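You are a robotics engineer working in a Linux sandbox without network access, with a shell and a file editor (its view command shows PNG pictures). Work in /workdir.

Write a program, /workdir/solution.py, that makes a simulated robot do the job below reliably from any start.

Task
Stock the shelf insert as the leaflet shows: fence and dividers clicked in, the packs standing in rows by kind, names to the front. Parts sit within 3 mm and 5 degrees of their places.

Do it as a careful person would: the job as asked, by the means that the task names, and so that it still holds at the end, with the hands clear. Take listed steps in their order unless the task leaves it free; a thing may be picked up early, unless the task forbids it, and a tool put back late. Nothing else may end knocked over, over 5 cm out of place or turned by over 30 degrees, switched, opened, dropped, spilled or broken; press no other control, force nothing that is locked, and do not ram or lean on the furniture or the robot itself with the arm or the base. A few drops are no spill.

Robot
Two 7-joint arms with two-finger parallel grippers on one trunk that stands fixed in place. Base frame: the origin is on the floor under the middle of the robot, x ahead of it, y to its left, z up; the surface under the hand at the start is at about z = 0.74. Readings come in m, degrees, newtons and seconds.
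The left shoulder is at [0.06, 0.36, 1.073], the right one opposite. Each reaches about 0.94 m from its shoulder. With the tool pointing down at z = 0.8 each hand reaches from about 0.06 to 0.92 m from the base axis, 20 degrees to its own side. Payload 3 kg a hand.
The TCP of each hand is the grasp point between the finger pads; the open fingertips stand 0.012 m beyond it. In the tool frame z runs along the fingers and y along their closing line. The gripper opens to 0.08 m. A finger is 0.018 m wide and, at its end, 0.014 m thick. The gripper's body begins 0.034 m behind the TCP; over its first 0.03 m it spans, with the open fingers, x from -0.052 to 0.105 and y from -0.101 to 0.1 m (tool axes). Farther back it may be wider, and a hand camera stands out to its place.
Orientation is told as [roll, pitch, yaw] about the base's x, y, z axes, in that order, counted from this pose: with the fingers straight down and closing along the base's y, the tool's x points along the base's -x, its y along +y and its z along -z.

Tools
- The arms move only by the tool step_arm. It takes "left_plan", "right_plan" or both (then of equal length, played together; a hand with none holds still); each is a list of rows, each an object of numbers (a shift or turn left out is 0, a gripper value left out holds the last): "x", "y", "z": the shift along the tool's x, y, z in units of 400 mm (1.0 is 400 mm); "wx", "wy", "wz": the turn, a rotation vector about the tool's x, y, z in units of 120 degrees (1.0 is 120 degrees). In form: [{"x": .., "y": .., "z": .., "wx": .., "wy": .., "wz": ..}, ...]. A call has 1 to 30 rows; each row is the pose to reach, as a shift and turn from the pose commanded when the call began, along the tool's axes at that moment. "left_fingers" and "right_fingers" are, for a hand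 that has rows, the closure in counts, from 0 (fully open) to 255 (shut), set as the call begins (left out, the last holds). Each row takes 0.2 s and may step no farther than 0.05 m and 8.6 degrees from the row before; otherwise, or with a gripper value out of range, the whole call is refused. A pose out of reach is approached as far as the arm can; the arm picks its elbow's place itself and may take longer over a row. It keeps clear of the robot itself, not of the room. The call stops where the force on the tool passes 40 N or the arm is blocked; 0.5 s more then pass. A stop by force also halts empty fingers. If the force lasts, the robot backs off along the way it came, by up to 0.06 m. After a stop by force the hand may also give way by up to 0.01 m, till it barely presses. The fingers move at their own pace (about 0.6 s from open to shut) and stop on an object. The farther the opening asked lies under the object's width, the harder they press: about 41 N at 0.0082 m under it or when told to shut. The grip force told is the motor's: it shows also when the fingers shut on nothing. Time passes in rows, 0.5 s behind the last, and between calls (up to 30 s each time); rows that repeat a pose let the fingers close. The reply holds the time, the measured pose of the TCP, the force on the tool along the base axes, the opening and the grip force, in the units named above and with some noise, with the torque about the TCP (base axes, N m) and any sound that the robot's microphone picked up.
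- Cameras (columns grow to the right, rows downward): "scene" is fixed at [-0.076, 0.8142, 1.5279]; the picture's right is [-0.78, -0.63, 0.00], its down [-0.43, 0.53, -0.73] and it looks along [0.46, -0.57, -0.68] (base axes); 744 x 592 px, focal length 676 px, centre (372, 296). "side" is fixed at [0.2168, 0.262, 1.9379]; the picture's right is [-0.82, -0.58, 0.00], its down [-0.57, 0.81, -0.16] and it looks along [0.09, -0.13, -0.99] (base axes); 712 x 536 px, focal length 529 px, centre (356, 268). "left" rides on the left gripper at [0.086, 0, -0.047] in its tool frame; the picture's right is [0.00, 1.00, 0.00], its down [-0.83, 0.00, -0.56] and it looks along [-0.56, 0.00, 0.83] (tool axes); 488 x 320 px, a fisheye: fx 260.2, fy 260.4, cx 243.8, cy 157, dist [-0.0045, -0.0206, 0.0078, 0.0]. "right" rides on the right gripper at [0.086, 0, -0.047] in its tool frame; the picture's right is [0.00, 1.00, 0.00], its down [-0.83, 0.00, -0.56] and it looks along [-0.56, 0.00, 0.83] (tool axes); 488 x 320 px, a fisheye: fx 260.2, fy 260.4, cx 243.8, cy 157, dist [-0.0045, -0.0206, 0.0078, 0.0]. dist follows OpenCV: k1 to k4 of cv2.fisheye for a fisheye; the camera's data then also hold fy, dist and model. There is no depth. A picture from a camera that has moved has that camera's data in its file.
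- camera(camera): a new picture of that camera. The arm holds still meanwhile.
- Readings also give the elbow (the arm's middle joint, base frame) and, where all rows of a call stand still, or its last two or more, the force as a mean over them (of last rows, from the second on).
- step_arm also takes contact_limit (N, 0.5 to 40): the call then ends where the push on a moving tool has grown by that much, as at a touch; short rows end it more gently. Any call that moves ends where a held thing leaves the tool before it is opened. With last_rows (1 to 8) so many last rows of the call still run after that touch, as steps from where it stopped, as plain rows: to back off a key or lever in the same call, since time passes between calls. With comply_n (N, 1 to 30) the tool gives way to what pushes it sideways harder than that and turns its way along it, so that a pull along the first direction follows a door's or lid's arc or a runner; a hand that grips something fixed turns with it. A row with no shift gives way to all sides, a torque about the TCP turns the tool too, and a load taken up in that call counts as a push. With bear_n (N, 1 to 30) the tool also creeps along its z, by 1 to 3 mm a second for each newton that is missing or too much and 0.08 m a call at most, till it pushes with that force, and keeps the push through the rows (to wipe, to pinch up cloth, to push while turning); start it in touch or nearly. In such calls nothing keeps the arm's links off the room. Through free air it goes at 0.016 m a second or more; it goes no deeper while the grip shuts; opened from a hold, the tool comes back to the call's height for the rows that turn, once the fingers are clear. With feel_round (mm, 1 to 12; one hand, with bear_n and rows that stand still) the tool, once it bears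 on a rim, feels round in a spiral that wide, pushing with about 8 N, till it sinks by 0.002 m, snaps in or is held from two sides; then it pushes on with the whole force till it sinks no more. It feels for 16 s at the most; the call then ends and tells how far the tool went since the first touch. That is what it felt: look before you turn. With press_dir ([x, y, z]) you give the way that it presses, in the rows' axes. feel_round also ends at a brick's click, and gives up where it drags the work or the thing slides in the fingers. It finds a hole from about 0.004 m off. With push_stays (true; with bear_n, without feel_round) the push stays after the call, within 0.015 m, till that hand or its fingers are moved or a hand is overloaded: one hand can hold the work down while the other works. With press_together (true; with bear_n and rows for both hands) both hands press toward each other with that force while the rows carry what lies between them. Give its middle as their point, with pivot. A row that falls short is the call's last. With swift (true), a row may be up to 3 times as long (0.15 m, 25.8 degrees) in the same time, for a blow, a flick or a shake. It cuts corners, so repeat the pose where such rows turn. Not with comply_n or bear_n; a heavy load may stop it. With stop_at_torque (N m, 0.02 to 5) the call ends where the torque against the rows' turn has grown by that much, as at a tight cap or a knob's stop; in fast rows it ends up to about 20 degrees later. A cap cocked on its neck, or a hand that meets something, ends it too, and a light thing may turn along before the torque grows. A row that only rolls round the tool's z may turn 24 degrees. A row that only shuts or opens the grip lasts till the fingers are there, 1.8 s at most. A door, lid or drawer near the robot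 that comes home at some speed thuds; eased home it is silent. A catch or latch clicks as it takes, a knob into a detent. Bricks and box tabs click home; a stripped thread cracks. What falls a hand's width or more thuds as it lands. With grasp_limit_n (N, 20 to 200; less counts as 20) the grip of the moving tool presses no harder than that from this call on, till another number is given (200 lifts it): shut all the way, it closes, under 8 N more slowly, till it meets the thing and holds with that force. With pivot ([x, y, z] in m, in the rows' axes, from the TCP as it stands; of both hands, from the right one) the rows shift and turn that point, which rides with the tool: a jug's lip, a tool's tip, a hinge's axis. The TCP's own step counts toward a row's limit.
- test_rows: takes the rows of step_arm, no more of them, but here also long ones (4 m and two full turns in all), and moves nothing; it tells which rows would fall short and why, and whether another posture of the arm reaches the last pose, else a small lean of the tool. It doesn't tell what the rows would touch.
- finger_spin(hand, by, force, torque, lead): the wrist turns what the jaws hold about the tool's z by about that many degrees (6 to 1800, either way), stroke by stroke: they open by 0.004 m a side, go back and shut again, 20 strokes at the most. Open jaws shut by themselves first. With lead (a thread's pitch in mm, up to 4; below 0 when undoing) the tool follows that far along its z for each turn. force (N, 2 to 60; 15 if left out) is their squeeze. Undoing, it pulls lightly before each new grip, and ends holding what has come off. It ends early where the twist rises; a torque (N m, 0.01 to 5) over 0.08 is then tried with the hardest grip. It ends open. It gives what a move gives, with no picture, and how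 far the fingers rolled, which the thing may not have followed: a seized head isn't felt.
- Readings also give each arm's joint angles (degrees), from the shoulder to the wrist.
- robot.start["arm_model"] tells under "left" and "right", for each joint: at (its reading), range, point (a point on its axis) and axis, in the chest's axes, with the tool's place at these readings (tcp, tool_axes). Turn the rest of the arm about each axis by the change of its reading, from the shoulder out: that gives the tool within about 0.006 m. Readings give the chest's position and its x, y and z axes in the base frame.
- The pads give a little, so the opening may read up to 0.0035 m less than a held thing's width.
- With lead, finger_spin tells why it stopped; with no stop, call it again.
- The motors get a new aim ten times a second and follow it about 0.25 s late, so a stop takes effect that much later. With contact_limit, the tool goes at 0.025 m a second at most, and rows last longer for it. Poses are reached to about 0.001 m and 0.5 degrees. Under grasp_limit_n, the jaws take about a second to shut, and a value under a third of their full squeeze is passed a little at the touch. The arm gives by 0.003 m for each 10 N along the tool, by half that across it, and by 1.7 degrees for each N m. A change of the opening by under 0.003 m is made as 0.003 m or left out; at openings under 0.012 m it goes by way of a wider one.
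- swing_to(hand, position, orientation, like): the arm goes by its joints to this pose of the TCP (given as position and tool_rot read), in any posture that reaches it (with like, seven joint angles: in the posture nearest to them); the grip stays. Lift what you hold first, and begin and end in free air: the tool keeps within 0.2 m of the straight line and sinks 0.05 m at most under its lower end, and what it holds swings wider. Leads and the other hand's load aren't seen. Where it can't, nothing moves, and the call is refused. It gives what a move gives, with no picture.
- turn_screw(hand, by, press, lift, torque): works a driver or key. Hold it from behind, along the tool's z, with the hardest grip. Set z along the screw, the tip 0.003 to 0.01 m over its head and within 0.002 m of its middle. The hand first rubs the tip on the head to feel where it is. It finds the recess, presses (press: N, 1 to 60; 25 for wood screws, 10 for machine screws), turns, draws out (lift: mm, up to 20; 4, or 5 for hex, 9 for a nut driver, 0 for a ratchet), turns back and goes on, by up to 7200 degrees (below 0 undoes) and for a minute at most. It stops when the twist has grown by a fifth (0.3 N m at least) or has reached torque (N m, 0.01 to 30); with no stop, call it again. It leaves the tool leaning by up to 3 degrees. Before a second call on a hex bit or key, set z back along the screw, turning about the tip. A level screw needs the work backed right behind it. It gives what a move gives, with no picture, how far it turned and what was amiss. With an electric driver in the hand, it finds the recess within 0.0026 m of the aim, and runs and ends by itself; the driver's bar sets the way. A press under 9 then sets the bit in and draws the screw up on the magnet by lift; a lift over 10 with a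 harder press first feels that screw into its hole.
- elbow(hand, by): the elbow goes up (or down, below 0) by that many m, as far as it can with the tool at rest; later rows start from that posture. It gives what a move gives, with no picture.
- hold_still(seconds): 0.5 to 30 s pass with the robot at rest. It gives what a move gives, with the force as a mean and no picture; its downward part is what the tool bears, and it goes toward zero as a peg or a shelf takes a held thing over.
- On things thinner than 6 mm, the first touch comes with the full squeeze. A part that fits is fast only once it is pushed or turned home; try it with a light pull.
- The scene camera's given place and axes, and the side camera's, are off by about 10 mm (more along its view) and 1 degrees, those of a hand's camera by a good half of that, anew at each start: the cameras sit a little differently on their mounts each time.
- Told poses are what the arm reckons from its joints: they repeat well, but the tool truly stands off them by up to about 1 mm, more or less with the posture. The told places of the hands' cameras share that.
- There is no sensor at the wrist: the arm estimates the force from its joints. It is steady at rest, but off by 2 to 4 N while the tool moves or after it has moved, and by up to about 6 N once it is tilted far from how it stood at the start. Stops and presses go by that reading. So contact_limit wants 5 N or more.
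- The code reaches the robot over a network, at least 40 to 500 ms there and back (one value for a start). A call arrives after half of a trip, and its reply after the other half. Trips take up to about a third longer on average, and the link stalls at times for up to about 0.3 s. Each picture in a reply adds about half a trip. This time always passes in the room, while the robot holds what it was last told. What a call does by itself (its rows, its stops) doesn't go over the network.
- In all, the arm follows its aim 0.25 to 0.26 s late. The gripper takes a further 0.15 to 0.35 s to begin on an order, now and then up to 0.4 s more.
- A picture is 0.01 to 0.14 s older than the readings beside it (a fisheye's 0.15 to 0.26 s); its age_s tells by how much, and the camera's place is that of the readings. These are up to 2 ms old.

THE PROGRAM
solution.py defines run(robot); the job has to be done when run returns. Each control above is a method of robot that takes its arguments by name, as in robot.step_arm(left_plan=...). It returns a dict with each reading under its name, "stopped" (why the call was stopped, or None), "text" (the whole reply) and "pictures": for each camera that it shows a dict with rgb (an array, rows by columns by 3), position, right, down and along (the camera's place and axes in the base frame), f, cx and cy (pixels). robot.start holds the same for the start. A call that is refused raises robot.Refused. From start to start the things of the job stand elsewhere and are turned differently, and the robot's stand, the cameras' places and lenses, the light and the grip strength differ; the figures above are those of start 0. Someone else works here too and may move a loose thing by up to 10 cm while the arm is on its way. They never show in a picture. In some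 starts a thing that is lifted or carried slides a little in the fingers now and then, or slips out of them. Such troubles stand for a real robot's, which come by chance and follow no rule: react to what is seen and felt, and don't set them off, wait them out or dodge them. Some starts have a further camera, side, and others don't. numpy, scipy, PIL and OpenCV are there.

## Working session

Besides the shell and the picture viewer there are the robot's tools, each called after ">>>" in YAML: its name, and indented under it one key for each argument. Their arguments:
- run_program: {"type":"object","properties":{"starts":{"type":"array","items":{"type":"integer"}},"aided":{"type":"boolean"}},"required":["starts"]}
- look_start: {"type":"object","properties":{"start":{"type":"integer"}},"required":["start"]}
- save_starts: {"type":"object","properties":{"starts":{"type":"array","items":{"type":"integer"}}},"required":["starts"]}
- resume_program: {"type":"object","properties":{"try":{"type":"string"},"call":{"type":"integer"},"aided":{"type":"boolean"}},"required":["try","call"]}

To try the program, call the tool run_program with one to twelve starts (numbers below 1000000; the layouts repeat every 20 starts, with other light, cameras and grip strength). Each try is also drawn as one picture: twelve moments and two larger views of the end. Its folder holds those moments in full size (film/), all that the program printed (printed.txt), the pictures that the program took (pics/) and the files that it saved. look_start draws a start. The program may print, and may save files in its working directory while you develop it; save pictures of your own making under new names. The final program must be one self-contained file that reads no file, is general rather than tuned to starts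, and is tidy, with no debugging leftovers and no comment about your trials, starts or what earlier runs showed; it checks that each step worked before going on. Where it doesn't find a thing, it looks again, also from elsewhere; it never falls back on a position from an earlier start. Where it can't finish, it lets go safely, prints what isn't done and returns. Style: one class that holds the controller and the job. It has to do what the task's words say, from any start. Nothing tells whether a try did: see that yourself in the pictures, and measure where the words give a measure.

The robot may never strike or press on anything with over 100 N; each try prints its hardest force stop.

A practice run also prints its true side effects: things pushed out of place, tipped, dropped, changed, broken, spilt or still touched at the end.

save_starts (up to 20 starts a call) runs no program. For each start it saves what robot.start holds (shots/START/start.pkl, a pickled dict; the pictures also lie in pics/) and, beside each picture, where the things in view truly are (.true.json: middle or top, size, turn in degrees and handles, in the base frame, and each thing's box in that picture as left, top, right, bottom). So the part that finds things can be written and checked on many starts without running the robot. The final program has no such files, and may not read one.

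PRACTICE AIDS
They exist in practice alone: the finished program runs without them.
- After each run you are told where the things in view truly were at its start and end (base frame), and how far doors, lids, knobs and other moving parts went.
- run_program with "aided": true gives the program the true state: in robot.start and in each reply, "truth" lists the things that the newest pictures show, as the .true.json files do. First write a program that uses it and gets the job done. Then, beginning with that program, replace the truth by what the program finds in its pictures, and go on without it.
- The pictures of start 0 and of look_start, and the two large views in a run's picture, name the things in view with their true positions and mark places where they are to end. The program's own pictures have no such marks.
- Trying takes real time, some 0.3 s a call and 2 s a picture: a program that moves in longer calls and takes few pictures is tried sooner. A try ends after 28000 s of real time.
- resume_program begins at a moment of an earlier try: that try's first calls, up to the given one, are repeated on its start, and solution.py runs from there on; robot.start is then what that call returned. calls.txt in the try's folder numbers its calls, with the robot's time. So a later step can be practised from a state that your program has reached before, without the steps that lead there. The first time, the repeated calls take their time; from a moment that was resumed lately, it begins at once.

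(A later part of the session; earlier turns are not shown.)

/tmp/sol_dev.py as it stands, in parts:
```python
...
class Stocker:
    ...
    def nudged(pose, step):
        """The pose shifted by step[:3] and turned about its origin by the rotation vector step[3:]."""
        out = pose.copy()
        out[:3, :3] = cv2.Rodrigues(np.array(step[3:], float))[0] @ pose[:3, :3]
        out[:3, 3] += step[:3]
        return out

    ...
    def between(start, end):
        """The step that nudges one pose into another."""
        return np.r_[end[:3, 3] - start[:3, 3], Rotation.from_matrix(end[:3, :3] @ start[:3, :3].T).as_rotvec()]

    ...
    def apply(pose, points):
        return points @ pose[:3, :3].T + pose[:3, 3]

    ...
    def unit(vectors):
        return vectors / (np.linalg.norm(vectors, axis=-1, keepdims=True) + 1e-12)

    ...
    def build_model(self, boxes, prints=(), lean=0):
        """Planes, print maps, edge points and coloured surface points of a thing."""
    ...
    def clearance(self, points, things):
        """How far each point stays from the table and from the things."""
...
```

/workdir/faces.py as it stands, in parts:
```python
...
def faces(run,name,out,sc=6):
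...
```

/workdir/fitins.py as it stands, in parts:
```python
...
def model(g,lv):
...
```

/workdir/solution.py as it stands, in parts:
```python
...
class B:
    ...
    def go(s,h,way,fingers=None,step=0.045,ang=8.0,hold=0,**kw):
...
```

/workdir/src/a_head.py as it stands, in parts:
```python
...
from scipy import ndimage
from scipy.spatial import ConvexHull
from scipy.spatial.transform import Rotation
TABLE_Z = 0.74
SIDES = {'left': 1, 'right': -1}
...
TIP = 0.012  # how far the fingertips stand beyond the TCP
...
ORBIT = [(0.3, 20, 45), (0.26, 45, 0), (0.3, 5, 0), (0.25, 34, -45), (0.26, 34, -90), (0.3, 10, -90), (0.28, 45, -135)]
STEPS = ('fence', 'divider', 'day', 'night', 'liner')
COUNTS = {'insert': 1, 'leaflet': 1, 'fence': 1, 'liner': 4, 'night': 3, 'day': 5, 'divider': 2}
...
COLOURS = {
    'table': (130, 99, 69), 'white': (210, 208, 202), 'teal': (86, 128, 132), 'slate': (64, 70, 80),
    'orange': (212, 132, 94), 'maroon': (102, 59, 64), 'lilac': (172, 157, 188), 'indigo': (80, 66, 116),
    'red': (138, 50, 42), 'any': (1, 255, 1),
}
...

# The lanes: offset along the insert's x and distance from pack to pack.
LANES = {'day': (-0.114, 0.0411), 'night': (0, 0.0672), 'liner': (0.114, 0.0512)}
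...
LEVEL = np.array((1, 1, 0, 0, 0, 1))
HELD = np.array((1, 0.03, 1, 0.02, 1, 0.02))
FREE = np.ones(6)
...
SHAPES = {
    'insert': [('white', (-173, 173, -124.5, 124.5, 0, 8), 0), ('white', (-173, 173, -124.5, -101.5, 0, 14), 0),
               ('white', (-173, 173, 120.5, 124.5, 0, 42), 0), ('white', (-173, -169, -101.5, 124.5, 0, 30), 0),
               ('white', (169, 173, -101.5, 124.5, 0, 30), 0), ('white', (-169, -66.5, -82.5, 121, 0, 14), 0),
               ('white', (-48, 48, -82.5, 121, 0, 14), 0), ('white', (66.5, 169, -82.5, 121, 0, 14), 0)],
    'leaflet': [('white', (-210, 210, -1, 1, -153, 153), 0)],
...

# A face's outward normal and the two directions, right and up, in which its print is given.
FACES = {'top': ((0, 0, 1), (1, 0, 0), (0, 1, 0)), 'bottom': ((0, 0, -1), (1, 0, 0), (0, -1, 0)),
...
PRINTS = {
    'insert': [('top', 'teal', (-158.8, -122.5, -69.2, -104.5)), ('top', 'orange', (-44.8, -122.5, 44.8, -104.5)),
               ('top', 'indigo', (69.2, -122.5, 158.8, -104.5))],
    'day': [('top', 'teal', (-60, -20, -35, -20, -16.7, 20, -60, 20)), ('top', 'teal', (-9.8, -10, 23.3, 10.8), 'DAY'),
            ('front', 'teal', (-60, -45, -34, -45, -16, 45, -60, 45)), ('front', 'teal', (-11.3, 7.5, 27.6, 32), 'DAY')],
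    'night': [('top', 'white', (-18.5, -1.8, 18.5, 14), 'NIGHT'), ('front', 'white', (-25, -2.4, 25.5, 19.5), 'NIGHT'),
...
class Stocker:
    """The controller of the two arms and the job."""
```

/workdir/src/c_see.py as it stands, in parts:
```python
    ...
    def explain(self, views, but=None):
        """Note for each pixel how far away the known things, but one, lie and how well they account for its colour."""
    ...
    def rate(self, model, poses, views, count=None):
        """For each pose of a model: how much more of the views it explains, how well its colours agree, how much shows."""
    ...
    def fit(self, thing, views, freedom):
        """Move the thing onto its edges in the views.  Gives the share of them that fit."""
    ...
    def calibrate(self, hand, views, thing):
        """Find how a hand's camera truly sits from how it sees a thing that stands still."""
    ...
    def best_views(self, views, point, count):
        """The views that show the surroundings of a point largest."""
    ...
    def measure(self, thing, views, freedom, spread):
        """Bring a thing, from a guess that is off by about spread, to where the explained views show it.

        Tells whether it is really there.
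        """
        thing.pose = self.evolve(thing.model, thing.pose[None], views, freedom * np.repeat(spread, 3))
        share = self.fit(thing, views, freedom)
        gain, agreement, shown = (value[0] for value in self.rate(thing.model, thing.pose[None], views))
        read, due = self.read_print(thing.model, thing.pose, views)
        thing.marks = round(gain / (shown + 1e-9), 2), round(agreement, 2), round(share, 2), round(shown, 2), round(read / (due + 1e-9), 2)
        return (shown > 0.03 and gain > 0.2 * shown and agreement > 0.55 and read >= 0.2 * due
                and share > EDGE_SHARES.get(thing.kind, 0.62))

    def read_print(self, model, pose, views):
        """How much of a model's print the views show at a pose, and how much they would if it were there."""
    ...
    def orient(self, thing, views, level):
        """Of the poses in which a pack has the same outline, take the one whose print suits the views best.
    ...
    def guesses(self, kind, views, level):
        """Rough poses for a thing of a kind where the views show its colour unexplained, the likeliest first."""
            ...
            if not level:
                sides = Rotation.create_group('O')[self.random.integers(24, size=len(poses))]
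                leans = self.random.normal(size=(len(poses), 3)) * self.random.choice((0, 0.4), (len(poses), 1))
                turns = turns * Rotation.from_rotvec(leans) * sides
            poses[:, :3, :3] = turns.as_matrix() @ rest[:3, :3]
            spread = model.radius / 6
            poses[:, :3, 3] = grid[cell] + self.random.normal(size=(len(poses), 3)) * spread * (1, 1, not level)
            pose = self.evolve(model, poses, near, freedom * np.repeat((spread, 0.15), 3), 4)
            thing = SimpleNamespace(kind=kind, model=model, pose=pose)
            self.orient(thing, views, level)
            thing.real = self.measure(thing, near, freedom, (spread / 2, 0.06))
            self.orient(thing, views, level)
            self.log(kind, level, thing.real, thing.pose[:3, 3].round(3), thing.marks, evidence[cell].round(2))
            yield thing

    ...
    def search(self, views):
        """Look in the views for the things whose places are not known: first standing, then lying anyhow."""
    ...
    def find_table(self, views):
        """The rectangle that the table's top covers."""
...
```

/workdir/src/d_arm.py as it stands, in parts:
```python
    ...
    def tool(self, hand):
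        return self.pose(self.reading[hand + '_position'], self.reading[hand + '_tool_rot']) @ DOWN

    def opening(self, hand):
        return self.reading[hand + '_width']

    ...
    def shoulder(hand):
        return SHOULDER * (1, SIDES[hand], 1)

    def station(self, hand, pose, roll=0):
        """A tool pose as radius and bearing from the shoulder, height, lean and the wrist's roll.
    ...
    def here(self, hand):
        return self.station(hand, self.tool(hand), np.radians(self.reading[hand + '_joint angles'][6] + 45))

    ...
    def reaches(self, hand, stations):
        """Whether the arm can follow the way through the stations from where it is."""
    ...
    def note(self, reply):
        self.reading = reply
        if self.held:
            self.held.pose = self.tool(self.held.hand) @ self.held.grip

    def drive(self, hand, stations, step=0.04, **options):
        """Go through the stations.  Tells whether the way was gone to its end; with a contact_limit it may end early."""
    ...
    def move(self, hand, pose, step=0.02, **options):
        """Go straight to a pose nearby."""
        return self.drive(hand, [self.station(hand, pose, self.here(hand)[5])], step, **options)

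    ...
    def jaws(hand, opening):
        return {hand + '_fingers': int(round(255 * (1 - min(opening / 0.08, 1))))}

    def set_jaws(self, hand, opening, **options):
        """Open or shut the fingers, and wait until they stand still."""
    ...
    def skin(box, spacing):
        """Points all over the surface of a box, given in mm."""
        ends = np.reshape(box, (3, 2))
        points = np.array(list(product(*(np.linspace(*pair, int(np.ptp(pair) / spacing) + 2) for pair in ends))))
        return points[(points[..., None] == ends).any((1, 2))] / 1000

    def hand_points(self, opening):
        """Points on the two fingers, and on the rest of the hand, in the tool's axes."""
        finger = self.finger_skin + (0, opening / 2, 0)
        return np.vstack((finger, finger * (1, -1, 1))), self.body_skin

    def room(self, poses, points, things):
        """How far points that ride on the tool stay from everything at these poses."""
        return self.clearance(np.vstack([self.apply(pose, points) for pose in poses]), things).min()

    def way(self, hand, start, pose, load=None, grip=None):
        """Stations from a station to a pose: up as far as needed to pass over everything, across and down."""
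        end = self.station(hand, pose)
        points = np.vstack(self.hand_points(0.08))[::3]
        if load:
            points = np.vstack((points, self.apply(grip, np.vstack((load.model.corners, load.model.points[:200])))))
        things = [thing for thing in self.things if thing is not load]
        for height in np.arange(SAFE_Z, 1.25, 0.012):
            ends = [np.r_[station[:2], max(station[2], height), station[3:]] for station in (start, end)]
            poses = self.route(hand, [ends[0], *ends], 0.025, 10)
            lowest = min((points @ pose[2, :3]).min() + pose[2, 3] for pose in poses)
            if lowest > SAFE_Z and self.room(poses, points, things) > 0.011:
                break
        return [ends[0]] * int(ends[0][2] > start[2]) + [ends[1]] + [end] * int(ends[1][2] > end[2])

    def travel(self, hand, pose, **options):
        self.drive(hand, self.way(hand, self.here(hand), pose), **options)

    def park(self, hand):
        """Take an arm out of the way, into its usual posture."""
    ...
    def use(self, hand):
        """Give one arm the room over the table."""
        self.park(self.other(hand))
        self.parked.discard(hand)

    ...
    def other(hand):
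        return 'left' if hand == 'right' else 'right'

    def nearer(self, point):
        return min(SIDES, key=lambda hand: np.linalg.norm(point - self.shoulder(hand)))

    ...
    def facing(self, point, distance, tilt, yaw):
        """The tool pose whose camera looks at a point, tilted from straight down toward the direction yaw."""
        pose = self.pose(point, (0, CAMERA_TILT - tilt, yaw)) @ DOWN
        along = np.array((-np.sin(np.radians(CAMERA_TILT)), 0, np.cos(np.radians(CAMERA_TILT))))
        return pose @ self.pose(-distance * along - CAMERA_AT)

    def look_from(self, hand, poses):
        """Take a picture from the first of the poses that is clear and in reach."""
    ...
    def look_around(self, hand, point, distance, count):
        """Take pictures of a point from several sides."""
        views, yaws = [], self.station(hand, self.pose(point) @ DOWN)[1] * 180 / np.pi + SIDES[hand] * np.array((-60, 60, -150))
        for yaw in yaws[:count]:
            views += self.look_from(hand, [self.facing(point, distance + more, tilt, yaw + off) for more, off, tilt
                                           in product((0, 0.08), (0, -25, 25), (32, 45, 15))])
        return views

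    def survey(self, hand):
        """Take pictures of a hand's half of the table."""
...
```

```bash
cd /workdir; cat > src/e_plan.py <<'E'

    # ------------------------------------------------------------------ the map of things

    @property
    def insert(self):
        return next(thing for thing in self.things if thing.kind == 'insert')

    def but(self, thing):
        return [other for other in self.things if other is not thing]

    def forget(self, thing):
        self.things, self.last_seen = self.but(thing), thing.pose[:3, 3]

    def in_insert(self, thing):
        local = (np.linalg.inv(self.insert.pose) @ thing.pose)[:2, 3]
        return thing is not self.held and (np.abs(local) < self.insert.model.high[:2]).all()

    def settle(self, thing):
        """If a thing rests flat on the table or on the insert's floor, make its pose say exactly that.

        Gives the freedoms that are left to it.
        """
        up = thing.pose[2, :3].round()
        if up @ thing.pose[2, :3] > 0.998 and up @ up == 1:
            pose = self.nudged(thing.pose, (0, 0, 0, *np.cross(thing.pose[:3, :3] @ up, (0, 0, 1))))
            floor = TABLE_Z + self.in_insert(thing) * (FLOOR if thing.kind in LANES else GROOVE)
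            gap = self.apply(pose, thing.model.corners)[:, 2].min() - floor
            if abs(gap) < 0.004:
                thing.pose = self.nudged(pose, (0, 0, -gap, 0, 0, 0))
                return np.r_[1 - np.abs(up), np.abs(up)]
        return FREE

    def remeasure(self, thing, views):
        """Measure a known thing anew, or forget it if it is not there any more.  Tells which."""
        self.explain(views, thing)
        for freedom in self.settle(thing), FREE:
            pose = thing.pose
            if self.measure(thing, views, freedom, (0.003, 0.04)):
                self.settle(thing)
                return True
            thing.pose = pose
        self.log('GONE', thing.kind, thing.pose[:3, 3].round(3), thing.marks)
        self.forget(thing)
        return False

    def recheck(self, views):
        """Forget the things that the views should show and do not."""
        self.explain(views)
        for thing in self.but(self.held):
            _, agreement, shown = self.rate(thing.model, thing.pose[None], views)
            if shown[0] > 0.1 and agreement[0] < 0.35:
                self.log('UNSEEN', thing.kind, thing.pose[:3, 3].round(3), agreement, shown)
                self.forget(thing)

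    def anchor(self, views):
        """Measure the insert anew, and let what is in it follow."""
        insert = self.insert
        before, contents = insert.pose, [thing for thing in self.but(insert) if self.in_insert(thing)]
        share = self.fit(insert, views, LEVEL * 0.05)
        self.log('anchor', round(share, 2), (self.between(before, insert.pose)[[0, 1, 5]] * (1000, 1000, 57.3)).round(2))
        if share < 0.4:
            self.explain(views, insert)
            if not self.measure(insert, views, LEVEL, (0.04, 0.1)):
                insert.pose = before
                raise RuntimeError('the insert is not where it was')
        for thing in contents:
            thing.pose = insert.pose @ np.linalg.inv(before) @ thing.pose

    def find_all(self):
        """Look for the things whose places are not known: near where one was last seen, then everywhere."""
        point, views = np.r_[self.last_seen[:2], TABLE_Z + 0.03], []
        hand = self.nearer(point)
        for source in (lambda: self.look_around(hand, point, 0.3, 3), lambda: self.survey(hand),
                       lambda: self.survey(self.other(hand))):
            if not any(map(self.missing, COUNTS)):
                return
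            views += source()
            self.recheck(views)
            for thing in self.things:
                if thing.kind in STEPS and np.linalg.norm(thing.pose[:3, 3] - point) < 0.16:
                    self.remeasure(thing, self.best_views(views, thing.pose[:3, 3], 4))
            self.search(views)

    # ------------------------------------------------------------------ planning

    def places(self, kind):
        """Where the things of a kind belong, in the insert's axes, from the front to the back."""
        height = self.models[kind].high[2]
        if kind == 'fence':
            return [self.pose((0, -0.0915, GROOVE + height))]
        if kind == 'divider':
            return [self.pose((x, 0.019, GROOVE + height), (0, 0, 90)) for x in (-0.057, 0.057)]
        x, pitch = LANES[kind]
        return [self.pose((x, 0.0153 + (row - (COUNTS[kind] - 1) / 2) * pitch, FLOOR + height))
                for row in range(COUNTS[kind])]

    def likenesses(self, kind, place):
        """The poses in which a thing fills a place: fence and dividers fit either way round."""
        return [place @ self.pose(turn=(0, 0, turn)) for turn in ((0,) if kind in LANES else (0, 180))]

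    def miss(self, thing, place):
        """By how many m and degrees a thing misses a place."""
        steps = [self.between(thing.pose, self.insert.pose @ pose) for pose in self.likenesses(thing.kind, place)]
        return np.linalg.norm(steps[0][:3]), np.degrees(min(np.linalg.norm(step[3:]) for step in steps))

    def fills(self, thing, place, tolerance=(0.01, 10)):
        return (np.less(self.miss(thing, place), tolerance).all() and thing is not self.held
                and (thing.kind in LANES or getattr(thing, 'clicked', False)))

    def grips(self, kind, final):
        """Ways to hold a thing.  For the final move: from above, and packs by their very top, as they end close together."""
        half, pack = self.models[kind].high, kind in LANES
        shifts = (0, 0.012, -0.012) if pack else (0, 0.03, -0.03, 0.06, -0.06)
        if not final:
            shifts = (0, half[0] - 0.022, 0.022 - half[0])
        for axis in (1,) if final else (1, 2):
            depths = ((0.01,) if final else (0.026, 0.018)) if pack else ((0.016, 0.011) if axis == 1 else (0.009,))
            angles = (0, 12, -12) if final else range(0, 360, 15)
            width = 2 * half[axis] if pack or axis == 2 else BLADE
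            for angle, sense, shift, depth in product(angles, (1, -1), shifts, depths):
                closing, aim = np.eye(3)[axis] * sense, np.array((shift, 0, 0))
                along = np.eye(3)[0] * np.sin(np.radians(angle)) - np.eye(3)[3 - axis] * np.cos(np.radians(angle))
                entry = ((half + np.sign(along) * aim) / (np.abs(along) + 1e-9)).min()
                pose = np.eye(4)
                pose[:3] = np.transpose((np.cross(closing, along), closing, along, aim - along * (entry - depth + TIP)))
                yield SimpleNamespace(pose=pose, axis=axis, width=width, cost=abs(shift) * 5 - depth * 30)

    def spare_places(self, thing, hand):
        """Poses, in the insert's axes, in which to set a thing down on the table: upright, or else on an end."""
        taken = np.vstack([self.apply(other.pose, other.model.points[:200])[:, :2] for other in self.but(thing)])
        spots = np.array(list(product(*(np.arange(low + 0.08, high - 0.08, 0.02) for low, high in self.table.T))))
        free = cKDTree(taken).query(spots)[0]
        away = {side: np.linalg.norm(spots - self.shoulder(side)[:2], axis=1) for side in SIDES}
        worth = np.minimum(free, 0.13) * 4 - np.abs(away[hand] - 0.52) - 0.5 * away[self.other(hand)]
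        worth[(free < 0.07) | (away[hand] > 0.76)] = -np.inf
        turns = [(0, 0)] + [(90, 1), (-90, 1)] * int(abs(thing.pose[2, 0]) < 0.9)
        goals = []
        for _ in range(4):
            spot = spots[worth.argmax()]
            for (pitch, cost), yaw in product(turns, range(0, 360, 30)):
                height = thing.model.high[0 if pitch else 2]
                pose = self.pose((*spot, TABLE_Z + height), (0, pitch, yaw))
                goals.append((np.linalg.inv(self.insert.pose) @ pose, 3 * cost - 2 * worth.max()))
            worth[np.linalg.norm(spots - spot, axis=1) < 0.08] = -np.inf
        return [(pose, cost) for pose, cost in goals if np.isfinite(cost)]

    def hand_fits(self, pose, opening, things):
        """Whether the hand can come to a pose along its fingers without touching anything."""
        fingers, body = self.hand_points(opening)
        poses = [pose @ self.pose((0, 0, -back)) for back in (0, 0.025, 0.05)]
        return self.room(poses, fingers, things) > 0.0005 and self.room(poses, body, things) > 0.004

    def release_pose(self, thing, grip, goal):
        """The tool pose at which to let go: that for the goal, raised until the fingers clear the neighbours."""
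        fingers = self.hand_points(grip.width + RELEASE)[0]
        for lift in np.arange(0, 0.0151, 0.0005):
            pose = self.nudged(self.insert.pose @ goal @ grip.pose, (0, 0, lift, 0, 0, 0))
            if self.room([pose], fingers, self.but(thing)) > 0.0018:
                return pose if self.hand_fits(pose, grip.width + RELEASE, self.but(thing)) else None
        return None

    def effort(self, hand, pose):
        """What it costs to bring the tool to a pose; leaning it to point back at the shoulder costs most."""
        lean, strain = np.degrees(np.arccos(np.clip(-pose[2, 2], -1, 1))), 0
        if lean > 76 or (strain := self.strain(hand, pose)) > 1.05:
            return np.inf
        outward = self.unit(pose[:2, 3] - self.shoulder(hand)[:2]) @ pose[:2, 2]
        return strain ** 4 + lean / 25 + (lean / 45) ** 2 * (1 - outward)

    def plan(self, thing, goals, final):
        """The easiest way to take a thing to one of the goals, given for each hand with their costs."""
        options = []
        for grip in self.grips(thing.kind, final):
            pick = thing.pose @ grip.pose
            efforts = {hand: self.effort(hand, pick) for hand in goals}
            if min(efforts.values()) == np.inf or self.room([pick], self.hand_points(grip.width + 0.003)[0], [thing]) < 0:
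                continue
            openings = (min(grip.width + more, 0.08) for more in (0.018, 0.008))
            grip.opening = next((opening for opening in openings if self.hand_fits(pick, opening, self.but(thing))), None)
            if grip.opening and self.room([pick], self.body_skin, [thing]) > 0.003:
                for hand in (hand for hand in goals if efforts[hand] < np.inf):
                    options += [(grip.cost + cost + efforts[hand] + self.effort(hand, self.insert.pose @ goal @ grip.pose),
                                 hand, grip, goal) for goal, cost in goals[hand]]
        options = sorted((option for option in options if option[0] < np.inf), key=lambda option: option[0])
        tests = 0
        for cost, hand, grip, goal in options[:400]:
            place = self.release_pose(thing, grip, goal)
            landed = self.apply(self.insert.pose @ goal, thing.model.points[:300])
            if place is None or self.clearance(landed + (0, 0, 0.03 * final + 0.005), self.but(thing)).min() < -0.002 + 0.005 * (not final):
                continue
            self.use(hand)
            pick = thing.pose @ grip.pose
            stations = self.way(hand, self.here(hand), pick @ self.pose((0, 0, -HOVER)))
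            stations.append(self.station(hand, pick, stations[-1][5]))
            if self.reaches(hand, stations + self.way(hand, stations[-1], place, thing, grip.pose)):
                self.log('plan', hand, round(cost, 2), tests, grip.axis, grip.pose[:3, 3].round(3), grip.pose[:3, 2].round(2), place[:3, 3].round(3), place[:3, 2].round(2))
                return SimpleNamespace(hand=hand, grip=grip, goal=goal, final=final)
            tests += 1
            if tests > (8 if final else 40):
                break
        self.log('no plan', final, len(options), tests)
        return None
E
cat > src/f_job.py <<'E'

    # ------------------------------------------------------------------ handling

    def examine(self, thing):
        """Look closely at a thing: where it is and, for a pack, which way it faces.  Gives the views."""
        hand, point = self.nearer(thing.pose[:3, 3]), thing.pose[:3, 3]
        across = np.degrees(np.arctan2(thing.pose[1, 1], thing.pose[0, 1]))
        distance, views = 0.15 + 1.1 * thing.model.radius, []
        for turns, tilts in ((0, 180), (42, 30)), ((35, -35, 145, -145), (42, 30)), ((0, 180, 90, -90), (55, 15)):
            poses = [self.facing(point, distance + more, tilt, across + turn)
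                     for more, tilt, turn in product((0, 0.06), tilts, turns)]
            new = self.look_from(hand, sorted(poses, key=lambda pose: self.strain(hand, pose) > 0.8))
            if not new:
                continue
            views += new
            self.recheck(new)
            if not any(other is thing for other in self.things) or not self.remeasure(thing, views):
                raise RuntimeError(f'the {thing.kind} is not where it was')
            upright = thing.pose[2, 2] > 0.99
            margin = self.orient(thing, views, upright)
            self.log('examine', thing.kind, thing.marks, margin, self.truth_error(thing))
            if margin > 0.025 and (upright and thing.kind in LANES or len(views) > 1):
                break
        return views

    def pick(self, thing, plan, views):
        """Take a thing as planned, after a last look at it from just above."""
        hand, grip, planned = plan.hand, plan.grip, thing.pose
        self.travel(hand, thing.pose @ grip.pose @ self.pose((0, 0, -HOVER)), **self.jaws(hand, grip.opening))
        view = self.look(hand)
        self.recheck([view])
        if (not any(other is thing for other in self.things) or not self.remeasure(thing, [view] + views)
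                or np.linalg.norm(self.between(planned, thing.pose)[:3]) > 0.006):
            raise RuntimeError(f'the {thing.kind} has moved')
        self.log('hover', thing.marks, self.truth_error(thing))
        pose = thing.pose @ grip.pose
        self.move(hand, pose @ self.pose((0, 0, -0.03)))
        self.move(hand, pose, contact_limit=8)
        if np.linalg.norm(self.between(self.tool(hand), pose)[:3]) > 0.003:
            self.log('short', self.between(self.tool(hand), pose).round(4), self.reading['stopped'])
            self.move(hand, pose @ self.pose((0, 0, -HOVER)))
            self.forget(thing)
            raise RuntimeError(f'the fingers did not get around the {thing.kind}')
        self.set_jaws(hand, 0, grasp_limit_n=30 if thing.kind in LANES else 200)
        if not -0.005 < self.opening(hand) - grip.width < 0.004 or self.opening(hand) < 0.001:
            self.log('width', self.opening(hand))
            self.set_jaws(hand, grip.opening)
            self.move(hand, pose @ self.pose((0, 0, -HOVER)))
            self.forget(thing)
            raise RuntimeError(f'the fingers did not take the {thing.kind}')
        thing.hand, thing.width, thing.grip = hand, self.opening(hand), grip.pose.copy()
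        self.held = thing

    def measure_held(self, view, grip):
        """See how the held thing sits in the fingers."""
        thing = self.held
        self.explain([view], thing)
        for spread in (0.002, 0.03), (0.008, 0.2):
            thing.pose = view.tool @ np.linalg.inv(thing.grip)
            if self.measure(thing, [view], HELD[grip.axis], spread):
                thing.grip = np.linalg.inv(thing.pose) @ view.tool
                return True
        thing.pose = view.tool @ np.linalg.inv(thing.grip)
        return False

    def aim(self, plan):
        """Look at the held thing and at the insert.  Gives the tool pose at which to let go."""
        thing, view = self.held, self.look(plan.hand)
        if plan.final:
            self.anchor([view])
        if thing.kind in LANES or not plan.final:
            ok = self.measure_held(view, plan.grip)
            self.log('held', ok, thing.marks, (self.between(plan.grip.pose, thing.grip) * np.repeat((1000, 57.3), 3)).round(1), self.truth_error(thing, True))
        pose = self.release_pose(thing, SimpleNamespace(pose=thing.grip, width=plan.grip.width), plan.goal)
        if pose is None:
            raise RuntimeError(f'there is no room to set the {thing.kind} down')
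        return pose

    def click_in(self, plan, seat):
        """Lower the held fence or divider into its groove and press it home."""
        hand = plan.hand
        for along, across in SEARCH:
            pose = self.nudged(seat, (*(self.insert.pose @ plan.goal)[:3, :2] @ (along, across), 0, 0, 0))
            self.move(hand, self.nudged(pose, (0, 0, 0.028, 0, 0, 0)))
            self.heard = ''
            self.move(hand, pose, 0.003, contact_limit=7)
            height = self.tool(hand)[2, 3] - seat[2, 3]
            self.log('touch', along, across, round(height, 4), self.reading[hand + '_force'], self.truth_error(self.held, True))
            if height < 0.003:
                self.move(hand, self.nudged(pose, (0, 0, -0.012, 0, 0, 0)), 0.002, contact_limit=28)
                self.log('press', self.reading[hand + '_force'], 'snap' in self.heard, round(self.tool(hand)[2, 3] - seat[2, 3], 4))
                if 'snap' in self.heard:
                    self.move(hand, self.nudged(self.tool(hand), (0, 0, seat[2, 3] - self.tool(hand)[2, 3], 0, 0, 0)))
                    self.held.clicked = True
                    return
        raise RuntimeError(f'the {self.held.kind} does not click in')

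    def put(self, plan):
        """Carry the held thing to its goal, set it down there and check how it stands."""
        thing, hand = self.held, plan.hand
        pose = self.release_pose(thing, plan.grip, plan.goal)
        stations = self.way(hand, self.here(hand), pose, thing, thing.grip)
        self.drive(hand, stations[:-1] or stations, 0.03)
        pose = self.aim(plan)
        self.move(hand, self.nudged(pose, (0, 0, self.tool(hand)[2, 3] - pose[2, 3], 0, 0, 0)))
        if plan.final and thing.kind not in LANES:
            self.move(hand, self.nudged(pose, (0, 0, 0.045, 0, 0, 0)))
            self.click_in(plan, self.aim(plan))
        else:
            self.move(hand, self.nudged(pose, (0, 0, 0.003, 0, 0, 0)), contact_limit=8)
            if self.tool(hand)[2, 3] > pose[2, 3] + 0.007:
                raise RuntimeError(f'something is in the way of the {thing.kind}')
            self.move(hand, self.aim(plan), 0.002, contact_limit=8)
        self.held, thing.pose = None, self.insert.pose @ plan.goal
        self.set_jaws(hand, plan.grip.width + RELEASE)
        self.move(hand, self.tool(hand) @ self.pose((0, 0, -HOVER)))
        view = self.look(hand)
        if plan.final:
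            self.anchor([view])
        if thing.kind in LANES or not plan.final:
            self.remeasure(thing, [view])
        self.log('PUT', thing.kind, thing.marks, np.round(self.miss(thing, plan.goal), 4), self.truth_error(thing, True), self.truth_miss(thing, plan.goal))

    def recover(self):
        """After a trouble: let go of what is held at a safe place, and get the hands clear."""
        thing = self.held
        if thing and self.opening(thing.hand) < 0.4 * thing.width:
            self.held = None
            self.forget(thing)
        elif thing:
            self.log('STILL HELD')
            raise SystemExit

    # ------------------------------------------------------------------ the job

    def get_bearings(self):
        """Survey the table, calibrate both cameras on the insert and find everything else."""
        views = self.survey('left')
        self.find_table(views)
        insert = max(islice(self.guesses('insert', views, True), 3), key=lambda guess: guess.mark)
        self.things, orbits = [insert], {}
        for hand, side in SIDES.items():
            orbits[hand] = self.survey(hand) if hand == 'right' else views
            views = views + orbits[hand] if hand == 'right' else list(views)
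            for distance, tilt, yaw in ORBIT:
                orbits[hand] += self.look_from(hand, [self.facing(insert.pose[:3, 3] + (-0.02, 0, 0.01), distance, tilt, yaw * side)])
        rough = insert.pose
        for turn in sorted((0, 180), key=lambda turn: -(rough @ self.pose(turn=(0, 0, turn)))[0, 1]):
            insert.pose, self.mount = rough @ self.pose(turn=(0, 0, turn)), {hand: np.eye(4) for hand in SIDES}
            shares = [self.calibrate(hand, orbits[hand], insert) for hand in SIDES]
            self.log('calibrated', shares, self.truth_error(insert))
            if min(shares) > 0.65:
                break
        else:
            self.things = []
            raise RuntimeError('the insert was not found')
        self.find_table(views)
        self.search(views)

    def open_places(self, kind):
        return [place for place in self.places(kind)
                if not any(thing.kind == kind and self.fills(thing, place) for thing in self.things)]

    def stock(self, kind):
        """Bring one thing of a kind to its place, or, failing that, to where it is easier to take."""
        loose = [thing for thing in self.things
                 if thing.kind == kind and not any(self.fills(thing, place) for place in self.places(kind))]
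        free = self.open_places(kind)
        first = (self.insert.pose @ free[0])[:3, 3]
        thing = min(loose, key=lambda thing: (thing.tries, self.nearer(thing.pose[:3, 3]) == self.nearer(first),
                                              np.linalg.norm(thing.pose[:3, 3] - first)))
        thing.tries += 1
        self.log('==', kind, thing.pose[:3, 3].round(3), self.reading['time'])
        views = self.examine(thing)
        if kind not in LANES:
            free.sort(key=lambda place: self.miss(thing, place)[0])
        goals = [(pose, 0) for pose in self.likenesses(kind, free[0])]
        plan = (self.plan(thing, {hand: goals for hand in SIDES}, True)
                or self.plan(thing, {hand: self.spare_places(thing, hand) for hand in SIDES}, False))
        if not plan:
            raise RuntimeError(f'there is no way to take the {kind}')
        self.pick(thing, plan, [view for view in views if view.hand == plan.hand or kind not in LANES])
        self.put(plan)

    def run(self):
        for _ in range(30):
            try:
                if not self.things:
                    self.get_bearings()
                self.find_all()
                kind = next((kind for kind in STEPS if self.open_places(kind)), None)
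                if kind is None:
                    break
                self.stock(kind)
            except RuntimeError as trouble:
                print(f'Trouble: {trouble}.')
                self.recover()
        for hand in SIDES:
            self.park(hand)


def run(robot):
    Stocker(robot).run()
E
python - <<'E'
p='src/a_head.py'; s=open(p).read()
s=s.replace("from scipy.spatial import ConvexHull","from scipy.spatial import ConvexHull, cKDTree")
s=s.replace("HELD = np.array((1, 0.03, 1, 0.02, 1, 0.02))","HELD = {1: np.array((1, 0.03, 1, 0.02, 1, 0.02)), 2: np.array((1, 1, 0.03, 0.02, 0.02, 1))}  # by the axis gripped")
s=s.replace("# The lanes:","""FLOOR, GROOVE, BLADE = 0.014, 0.008, 0.004  # heights of the insert's floor and grooves, thickness of fence and dividers
HOVER = 0.05  # how far back from a grip the hand takes its last look
RELEASE = 0.006  # how much wider than a thing the fingers open to let it go
# Shifts, along and across, that are tried in turn when a fence or divider does not go into its groove.
SEARCH = [(0, 0), (0.0015, 0), (-0.0015, 0), (0, 0.0015), (0, -0.0015), (0.003, 0), (-0.003, 0)]

# The lanes:""")
s+='''
    def __init__(self, robot):
        self.robot, self.reading, self.heard = robot, robot.start, ''
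        self.random = np.random.default_rng(0)
        self.palette = np.float32(list(COLOURS.values()))
        self.models = {kind: self.build_model(boxes, PRINTS.get(kind, ()), -30 * (kind == 'leaflet'))
                       for kind, boxes in SHAPES.items()}
        self.finger_skin = np.vstack([self.skin(box, 4) for box in FINGER])
        self.body_skin = np.vstack([self.skin(box, spacing) for box, spacing in BODY])
        self.mount, self.balance = {hand: np.eye(4) for hand in SIDES}, {}
        self.table, self.things, self.last_seen = None, [], np.array((0.5, 0, TABLE_Z))
        self.held, self.parked = None, set()
'''
s=s.replace("# A face's outward normal","""# The room that a finger, from its pad, and the rest of the hand take up: boxes in the tool's axes, in mm.
FINGER = [(-9, 9, 0, 14, -6, 12), (-11, 11, 2, 26, -34, -6)]
BODY = [((-52, 105, -101, 101, -110, -34), 9), ((-65, 65, -65, 65, -300, -110), 16)]

# A face's outward normal""")
open(p,'w').write(s)
p='src/c_see.py'; s=open(p).read()
s=s.replace("thing = SimpleNamespace(kind=kind, model=model, pose=pose)","thing = SimpleNamespace(kind=kind, model=model, pose=pose, tries=0)")
s=s.replace("        read, due = self.read_print(thing.model, thing.pose, views)\n        thing.marks = round(","        read, due = self.read_print(thing.model, thing.pose, views)\n        thing.mark = gain * agreement\n        thing.marks = round(")
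s=s.replace("            self.log(kind, level, thing.real, thing.pose[:3, 3].round(3), thing.marks, evidence[cell].round(2))\n","            self.log2(kind, level, thing.real, thing.pose[:3, 3].round(3), thing.marks, evidence[cell].round(2))\n")
open(p,'w').write(s)
p='src/d_arm.py'; s=open(p).read()
s=s.replace("self.held.pose = self.tool(self.held.hand) @ self.held.grip","self.held.pose = self.tool(self.held.hand) @ np.linalg.inv(self.held.grip)")
s=s.replace("self.apply(grip, np.vstack((load.model.corners","self.apply(np.linalg.inv(grip), np.vstack((load.model.corners")
open(p,'w').write(s)
E
cat > dbg.py <<'E'


# ======== development additions
import pickle, traceback, time as _time
KIND={'small day pack':'day','small night pack':'night','slim liner carton':'liner','front fence':'fence','lane divider':'divider','shelf insert':'insert'}
def _fmt(x):
    if isinstance(x,np.ndarray): return '['+' '.join(_fmt(v) for v in x.tolist())+']'
    if isinstance(x,(tuple,list)): return '('+' '.join(_fmt(v) for v in x)+')'
    if isinstance(x,(float,np.floating)): return '%.4g'%x
    return str(x)
class Spy:
    def __init__(s,r,o): s.r=r; s.o=o; s.start=r.start; s.Refused=r.Refused
    def __getattr__(s,n):
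        f=getattr(s.r,n)
        def g(**k):
            rep=f(**k)
            if 'truth' in rep: s.o.see_truth(rep['truth'])
            if 'thud' in rep.get('text',''): s.o.log('THUD',rep.get('time'))
            return rep
        return g
class Dev(Stocker):
    def __init__(s,robot):
        s.T=[]; s.fresh=[]; s.lines=open('log.txt','w'); s.shots=[]; s.n=0
        super().__init__(Spy(robot,s)); s.see_truth(robot.start.get('truth',[]))
    def see_truth(s,tr):
        s.fresh=[t for t in tr if t['name'] in KIND]
        for t in s.fresh:
            if t['name']=='shelf insert': s.TI=t
    def log(s,*a): print(*map(_fmt,a),file=s.lines,flush=True)
    def log2(s,*a):
        if not a[2] and a[4][2]>.25 or s.reading['time']>200: s.log(' guess',*a)
    def look(s,hand):
        v=super().look(hand); s.n+=1
        s.shots.append(dict(hand=hand,pic=v.lens,tool=v.tool,width=s.opening(hand),truth=s.fresh,time=s.reading['time'],things=[(t.kind,t.pose.copy(),t is s.held) for t in s.things],mount=s.mount[hand].copy()))
        return v
    def tr(s,thing):
        c=[t for t in s.fresh if KIND[t['name']]==thing.kind]
        return min(c,key=lambda t:np.linalg.norm(t['centre']-thing.pose[:3,3])) if c else None
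    def truth_error(s,thing,rel=False):
        t=s.tr(thing)
        if t is None: return ''
        d=thing.pose[:3,3]-t['centre']
        if rel: d[:2]-=s.insert.pose[:2,3]-s.TI['centre'][:2]
        if thing.kind=='insert': d[2]=0
        y=np.degrees(np.arctan2(thing.pose[1,0],thing.pose[0,0]))-t['yaw']-90*(thing.kind=='divider'); m=360 if thing.kind in LANES else 180
        return 'err'+_fmt(np.r_[d*1000,(y+m/2)%m-m/2].round(1))+('tilt%s'%t['tilt'] if t['tilt'] else '')
    def truth_miss(s,thing,goal):
        t=s.tr(thing)
        if t is None: return ''
        g=(s.pose((*s.TI['centre'][:2],.74),(0,0,s.TI['yaw']))@goal)[:3,3]
        return 'TRUE'+_fmt(np.r_[(t['centre']-g)*1000,t['yaw'],t['tilt']].round(1))
    def recover(s):
        s.log('TROUBLE',traceback.format_exc().strip().split('\n')[-1],s.reading['time'],'pic',s.n); super().recover()
def run(robot):
    s=Dev(robot); t0=_time.process_time()
    try: (experiment(s) if 'experiment' in globals() else s.run())
    except BaseException: s.log(traceback.format_exc()); print(traceback.format_exc()[-600:])
    s.log('end',s.reading['time'],s.n,_time.process_time()-t0); pickle.dump(s.shots,open('shots.pkl','wb'))
E
cat > mk.sh <<'E'
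#!/bin/bash
cd /workdir; cat src/*.py dbg.py $1 > solution.py; python -c "import solution"
E
chmod +x mk.sh; ./mk.sh; python -m pyflakes solution.py 2>&1 | head; cat runs/009_start0/calls.txt | head -5
```

```text
python3.13: No module named pyflakes
1 1.0 s step_arm
2 3.3 s step_arm
3 4.8 s swing_to
4 5.9 s step_arm
5 8.6 s step_arm
```

>>> run_program:
  starts: [1,7]
  aided: true

```text
start 1: the program ran to its end; ended at 210 s after 122 calls; force stops 0; side effects: none; picture: runs/010_start1/film.png
truly, at the start (base frame, m): small day pack middle [0.506, 0.269, 0.779], turned -16.0 degrees; slim liner carton middle [0.793, 0.225, 0.774], turned 110.0 degrees; small night pack middle [0.483, 0.361, 0.779], turned 175.0 degrees; small day pack middle [0.693, 0.357, 0.779], turned -179.0 degrees; slim liner carton middle [0.413, 0.519, 0.774], turned -38.0 degrees; small day pack middle [0.541, 0.49, 0.779], turned -27.0 degrees; small night pack middle [0.492, -0.286, 0.779], turned 5.0 degrees; small day pack middle [0.611, -0.293, 0.779], turned -174.0 degrees; slim liner carton middle [0.461, -0.365, 0.774], turned -179.0 degrees; small day pack middle [0.582, -0.383, 0.779], turned -167.0 degrees; small night pack middle [0.506, -0.476, 0.779], turned -145.0 degrees; slim liner carton middle [0.735, -0.267, 0.774], turned -44.0 degrees; front fence middle [0.707, -0.002, 0.758], turned -82.0 degrees; lane divider middle [0.487, 0.205, 0.766], turned -92.0 degrees; lane divider middle [0.533, -0.212, 0.766], turned -96.0 degrees; shelf insert middle [0.534, 0.0, 0.761], turned -90.0 degrees
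truly, at the end (base frame, m): small day pack middle [0.506, 0.269, 0.779], turned -16.0 degrees; slim liner carton middle [0.793, 0.225, 0.774], turned 110.0 degrees; small night pack middle [0.483, 0.361, 0.779], turned 175.0 degrees; small day pack middle [0.693, 0.357, 0.779], turned -179.0 degrees; slim liner carton middle [0.413, 0.519, 0.774], turned -38.0 degrees; small day pack middle [0.541, 0.49, 0.779], turned -27.0 degrees; small night pack middle [0.492, -0.286, 0.779], turned 5.0 degrees; small day pack middle [0.611, -0.293, 0.779], turned -174.0 degrees; slim liner carton middle [0.461, -0.365, 0.774], turned -179.0 degrees; small day pack middle [0.582, -0.383, 0.779], turned -167.0 degrees; small night pack middle [0.506, -0.476, 0.779], turned -145.0 degrees; slim liner carton middle [0.735, -0.267, 0.774], turned -44.0 degrees; front fence middle [0.707, -0.002, 0.758], turned -82.0 degrees; lane divider middle [0.487, 0.205, 0.766], turned -92.0 degrees; lane divider middle [0.533, -0.212, 0.766], turned -96.0 degrees; shelf insert middle [0.534, 0.0, 0.761], turned -90.0 degrees
Traceback (most recent call last):
  File "solution.py", line 1261, in run
    try: (experiment(s) if 'experiment' in globals() else s.run())
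                                                          ~~~~~^^
  File "solution.py", line 1196, in run
    self.stock(kind)
    ~~~~~~~~~~^^^^^^
  File "solution.py", line 1172, in stock
    thing = min(loose, key=lambda thing: (thing.tries, self.nearer(thing.pose[:3, 3]) == self.nearer(first),
ValueError: min() iterable argument is empty

start 7: the program ran to its end; ended at 466 s after 517 calls; force stops 0; side effects: none; picture: runs/010_start7/film.png
truly, at the start (base frame, m): small day pack middle [0.411, 0.326, 0.779], turned 7.0 degrees; slim liner carton middle [0.603, 0.298, 0.774], turned -60.0 degrees; small night pack middle [0.323, 0.444, 0.779], turned 170.0 degrees; small day pack middle [0.572, 0.409, 0.779], turned -160.0 degrees; slim liner carton middle [0.376, 0.609, 0.774], turned -133.0 degrees; small day pack middle [0.556, 0.534, 0.779], turned 34.0 degrees; small night pack middle [0.346, -0.213, 0.779], turned 8.0 degrees; small day pack middle [0.507, -0.217, 0.779], turned 177.0 degrees; slim liner carton middle [0.504, -0.461, 0.774], turned -80.0 degrees; small day pack middle [0.467, -0.307, 0.779], turned 25.0 degrees; small night pack middle [0.36, -0.399, 0.779], turned 165.0 degrees; slim liner carton middle [0.634, -0.194, 0.774], turned -3.0 degrees; front fence middle [0.646, 0.052, 0.758], turned -85.0 degrees; lane divider middle [0.439, 0.273, 0.766], turned -91.0 degrees; lane divider middle [0.406, -0.155, 0.766], turned -90.0 degrees; shelf insert middle [0.434, 0.05, 0.761], turned -90.0 degrees
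truly, at the end (base frame, m): small day pack middle [0.411, 0.326, 0.779], turned 7.0 degrees; slim liner carton middle [0.603, 0.298, 0.774], turned -60.0 degrees; small night pack middle [0.323, 0.444, 0.779], turned 170.0 degrees; small day pack middle [0.572, 0.409, 0.779], turned -160.0 degrees; slim liner carton middle [0.376, 0.609, 0.774], turned -133.0 degrees; small day pack middle [0.556, 0.534, 0.779], turned 34.0 degrees; small night pack middle [0.346, -0.213, 0.779], turned 8.0 degrees; small day pack middle [0.507, -0.217, 0.779], turned 177.0 degrees; slim liner carton middle [0.504, -0.461, 0.774], turned -80.0 degrees; small day pack middle [0.467, -0.307, 0.779], turned 25.0 degrees; small night pack middle [0.36, -0.399, 0.779], turned 165.0 degrees; slim liner carton middle [0.634, -0.194, 0.774], turned -3.0 degrees; front fence middle [0.646, 0.052, 0.758], turned -85.0 degrees; lane divider middle [0.439, 0.273, 0.766], turned -91.0 degrees; lane divider middle [0.406, -0.155, 0.766], turned -90.0 degrees
Trouble: the fence is not where it was.
Trouble: the fence is not where it was.
Trouble: the fence is not where it was.
Trouble: the fence is not where it was.
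Trouble: the fence is not where it was.
Trouble: the fence is not where it was.
Trouble: the fence is not where it was.
Trouble: the fence is not where it was.
Trouble: the fence is not where it was.
Trouble: the fence is not where it was.
Trouble: the fence is not where it was.
Trouble: the fence is not where it was.
Trouble: the fence is not where it was.
Trouble: the fence is not where it was.
Trouble: the fence is not where it was.
Trouble: the fence is not where it was.
Trouble: the fence is not where it was.
Trouble: the fence is not where it was.
Trouble: the fence is not where it was.
Trouble: the fence is not where it was.
Trouble: the fence is not where it was.
Trouble: the fence is not where it was.
Trouble: the fence is not where it was.
Trouble: the fence is not where it was.
Trouble: the fence is not where it was.
Trouble: the fence is not where it was.
Trouble: the fence is not where it was.
Trouble: the fence is not where it was.
Trouble: the fence is not where it was.
Trouble: the fence is not where it was.
```

```bash
cd /workdir; head -20 runs/010_start1/log.txt; head -14 runs/010_start7/log.txt; tail -1 runs/010_start7/log.txt; wc -l solution.py
```

```text
 guess insert True False [0.942 -0.018 0.74] (0.65 0.75 0.3 0.29 -0) 0.53
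calibrated (0.8643 0.8421) err[1 -0.2 0 -0]
 guess fence True False [0.707 -0.002 0.758] (0.77 0.79 0.94 0.97 -0) 0.4
 guess fence True False [0.707 -0.001 0.758] (0.77 0.8 0.92 0.93 -0) 0.4
 guess fence True False [0.707 -0.002 0.758] (0.77 0.79 0.94 0.97 -0) 0.37
 guess fence True False [0.707 -0.002 0.758] (0.77 0.8 0.97 0.89 -0) 0.33
 guess fence False False [0.708 -0.001 0.752] (0.77 0.81 1 0.93 -0) 0.4
 guess fence False False [0.708 -0.001 0.753] (0.77 0.8 0.99 0.97 -0) 0.39
 guess fence False False [0.712 -0.065 0.753] (0.58 0.73 0.76 0.87 -0) 0.37
 guess fence False False [0.709 -0.001 0.752] (0.77 0.8 0.99 0.88 -0) 0.36
 guess fence True False [0.707 -0.002 0.758] (0.8 0.82 0.98 0.35 -0) 0.37
 guess fence True False [0.707 -0.002 0.758] (0.8 0.82 0.98 0.35 -0) 0.33
 guess fence True False [0.707 -0.002 0.758] (0.8 0.82 0.98 0.35 -0) 0.3
 guess fence True False [0.704 0.013 0.758] (0.79 0.82 0.9 0.35 -0) 0.27
 guess fence False False [0.689 0.007 0.767] (0.49 0.67 0.68 0.4 -0) 0.36
 guess fence False False [0.709 -0.003 0.758] (0.84 0.85 0.99 0.33 -0) 0.33
 guess fence False False [0.713 0.002 0.756] (0.55 0.7 0.63 0.4 -0) 0.3
 guess fence False False [0.709 -0.003 0.758] (0.84 0.85 0.99 0.34 -0) 0.27
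 guess fence True False [0.707 -0.002 0.758] (0.78 0.81 0.99 0.87 -0) 0.39
 guess fence True False [0.707 -0.002 0.758] (0.78 0.81 0.99 0.87 -0) 0.38
 guess insert True False [0.826 0.126 0.74] (0.73 0.76 0.41 0.85 -0) 0.68
 guess insert True False [0.438 0.046 0.74] (0.79 0.8 0.28 1.31 -0) 0.68
 guess insert True False [0.827 0.1 0.74] (0.75 0.77 0.35 0.63 -0) 0.57
calibrated (0.8646 0.8518) err[0.6 -0.6 0 0]
== fence [0.647 0.052 0.758] 96.7
GONE fence [0.647 0.052 0.758] (0.88 0.89 1 0.29 -0)
TROUBLE RuntimeError: the fence is not where it was 120.8 pic 31
== fence [0.646 0.053 0.758] 129.1
GONE fence [0.646 0.053 0.758] (0.91 0.92 1 0.28 -0)
TROUBLE RuntimeError: the fence is not where it was 132.2 pic 34
== fence [0.646 0.053 0.758] 140.5
GONE fence [0.646 0.053 0.758] (0.87 0.88 1 0.29 -0)
TROUBLE RuntimeError: the fence is not where it was 143.7 pic 37
== fence [0.646 0.053 0.758] 152
end 466.2 118 39.82
1263 solution.py
```

```bash
cd /workdir; sed -i 's/and read >= 0.2 \* due$/and read > 0.2 * due - 1e-6/' src/c_see.py; sed -i 's/if self.measure(thing, views, freedom, (0.003, 0.04)):/if self.measure(thing, views, freedom, (thing.model.radius \/ 16, 0.04)):/' src/e_plan.py; ./mk.sh; grep -n "1e-6" src/c_see.py
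```

```text
206:        return (shown > 0.03 and gain > 0.2 * shown and agreement > 0.55 and read > 0.2 * due - 1e-6
```

>>> run_program:
  starts: [7]
  aided: true

```text
start 7: the program ran to its end; ended at 342 s after 258 calls; force stops 0; side effects: none; picture: runs/011_start7/film.png
truly, at the start (base frame, m): small day pack middle [0.411, 0.326, 0.779], turned 7.0 degrees; slim liner carton middle [0.603, 0.298, 0.774], turned -60.0 degrees; small night pack middle [0.323, 0.444, 0.779], turned 170.0 degrees; small day pack middle [0.572, 0.409, 0.779], turned -160.0 degrees; slim liner carton middle [0.376, 0.609, 0.774], turned -133.0 degrees; small day pack middle [0.556, 0.534, 0.779], turned 34.0 degrees; small night pack middle [0.346, -0.213, 0.779], turned 8.0 degrees; small day pack middle [0.507, -0.217, 0.779], turned 177.0 degrees; slim liner carton middle [0.504, -0.461, 0.774], turned -80.0 degrees; small day pack middle [0.467, -0.307, 0.779], turned 25.0 degrees; small night pack middle [0.36, -0.399, 0.779], turned 165.0 degrees; slim liner carton middle [0.634, -0.194, 0.774], turned -3.0 degrees; front fence middle [0.646, 0.052, 0.758], turned -85.0 degrees; lane divider middle [0.439, 0.273, 0.766], turned -91.0 degrees; lane divider middle [0.406, -0.155, 0.766], turned -90.0 degrees; shelf insert middle [0.434, 0.05, 0.761], turned -90.0 degrees
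truly, at the end (base frame, m): small day pack middle [0.411, 0.326, 0.779], turned 7.0 degrees; slim liner carton middle [0.603, 0.298, 0.774], turned -60.0 degrees; small night pack middle [0.323, 0.444, 0.779], turned 170.0 degrees; small day pack middle [0.572, 0.409, 0.779], turned -160.0 degrees; slim liner carton middle [0.376, 0.609, 0.774], turned -133.0 degrees; small day pack middle [0.556, 0.534, 0.779], turned 34.0 degrees; small night pack middle [0.346, -0.213, 0.779], turned 8.0 degrees; small day pack middle [0.507, -0.217, 0.779], turned 177.0 degrees; slim liner carton middle [0.504, -0.461, 0.774], turned -80.0 degrees; small day pack middle [0.467, -0.307, 0.779], turned 25.0 degrees; small night pack middle [0.36, -0.399, 0.779], turned 165.0 degrees; slim liner carton middle [0.634, -0.194, 0.774], turned -3.0 degrees; front fence middle [0.646, 0.052, 0.758], turned -85.0 degrees; lane divider middle [0.439, 0.273, 0.766], turned -91.0 degrees; lane divider middle [0.406, -0.155, 0.766], turned -90.0 degrees
Trouble: there is no way to take the fence.
Trouble: there is no way to take the fence.
Trouble: there is no way to take the fence.
Trouble: there is no way to take the fence.
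Trouble: there is no way to take the fence.
Trouble: there is no way to take the fence.
Trouble: there is no way to take the fence.
Trouble: there is no way to take the fence.
Trouble: there is no way to take the fence.
Trouble: there is no way to take the fence.
Trouble: there is no way to take the fence.
Trouble: there is no way to take the fence.
Trouble: there is no way to take the fence.
Trouble: there is no way to take the fence.
Trouble: there is no way to take the fence.
Trouble: there is no way to take the fence.
Trouble: there is no way to take the fence.
Trouble: there is no way to take the fence.
Trouble: there is no way to take the fence.
Trouble: there is no way to take the fence.
Trouble: there is no way to take the fence.
Trouble: there is no way to take the fence.
Trouble: there is no way to take the fence.
Trouble: there is no way to take the fence.
Trouble: there is no way to take the fence.
Trouble: there is no way to take the fence.
Trouble: there is no way to take the fence.
Trouble: there is no way to take the fence.
Trouble: there is no way to take the fence.
Trouble: there is no way to take the fence.
```

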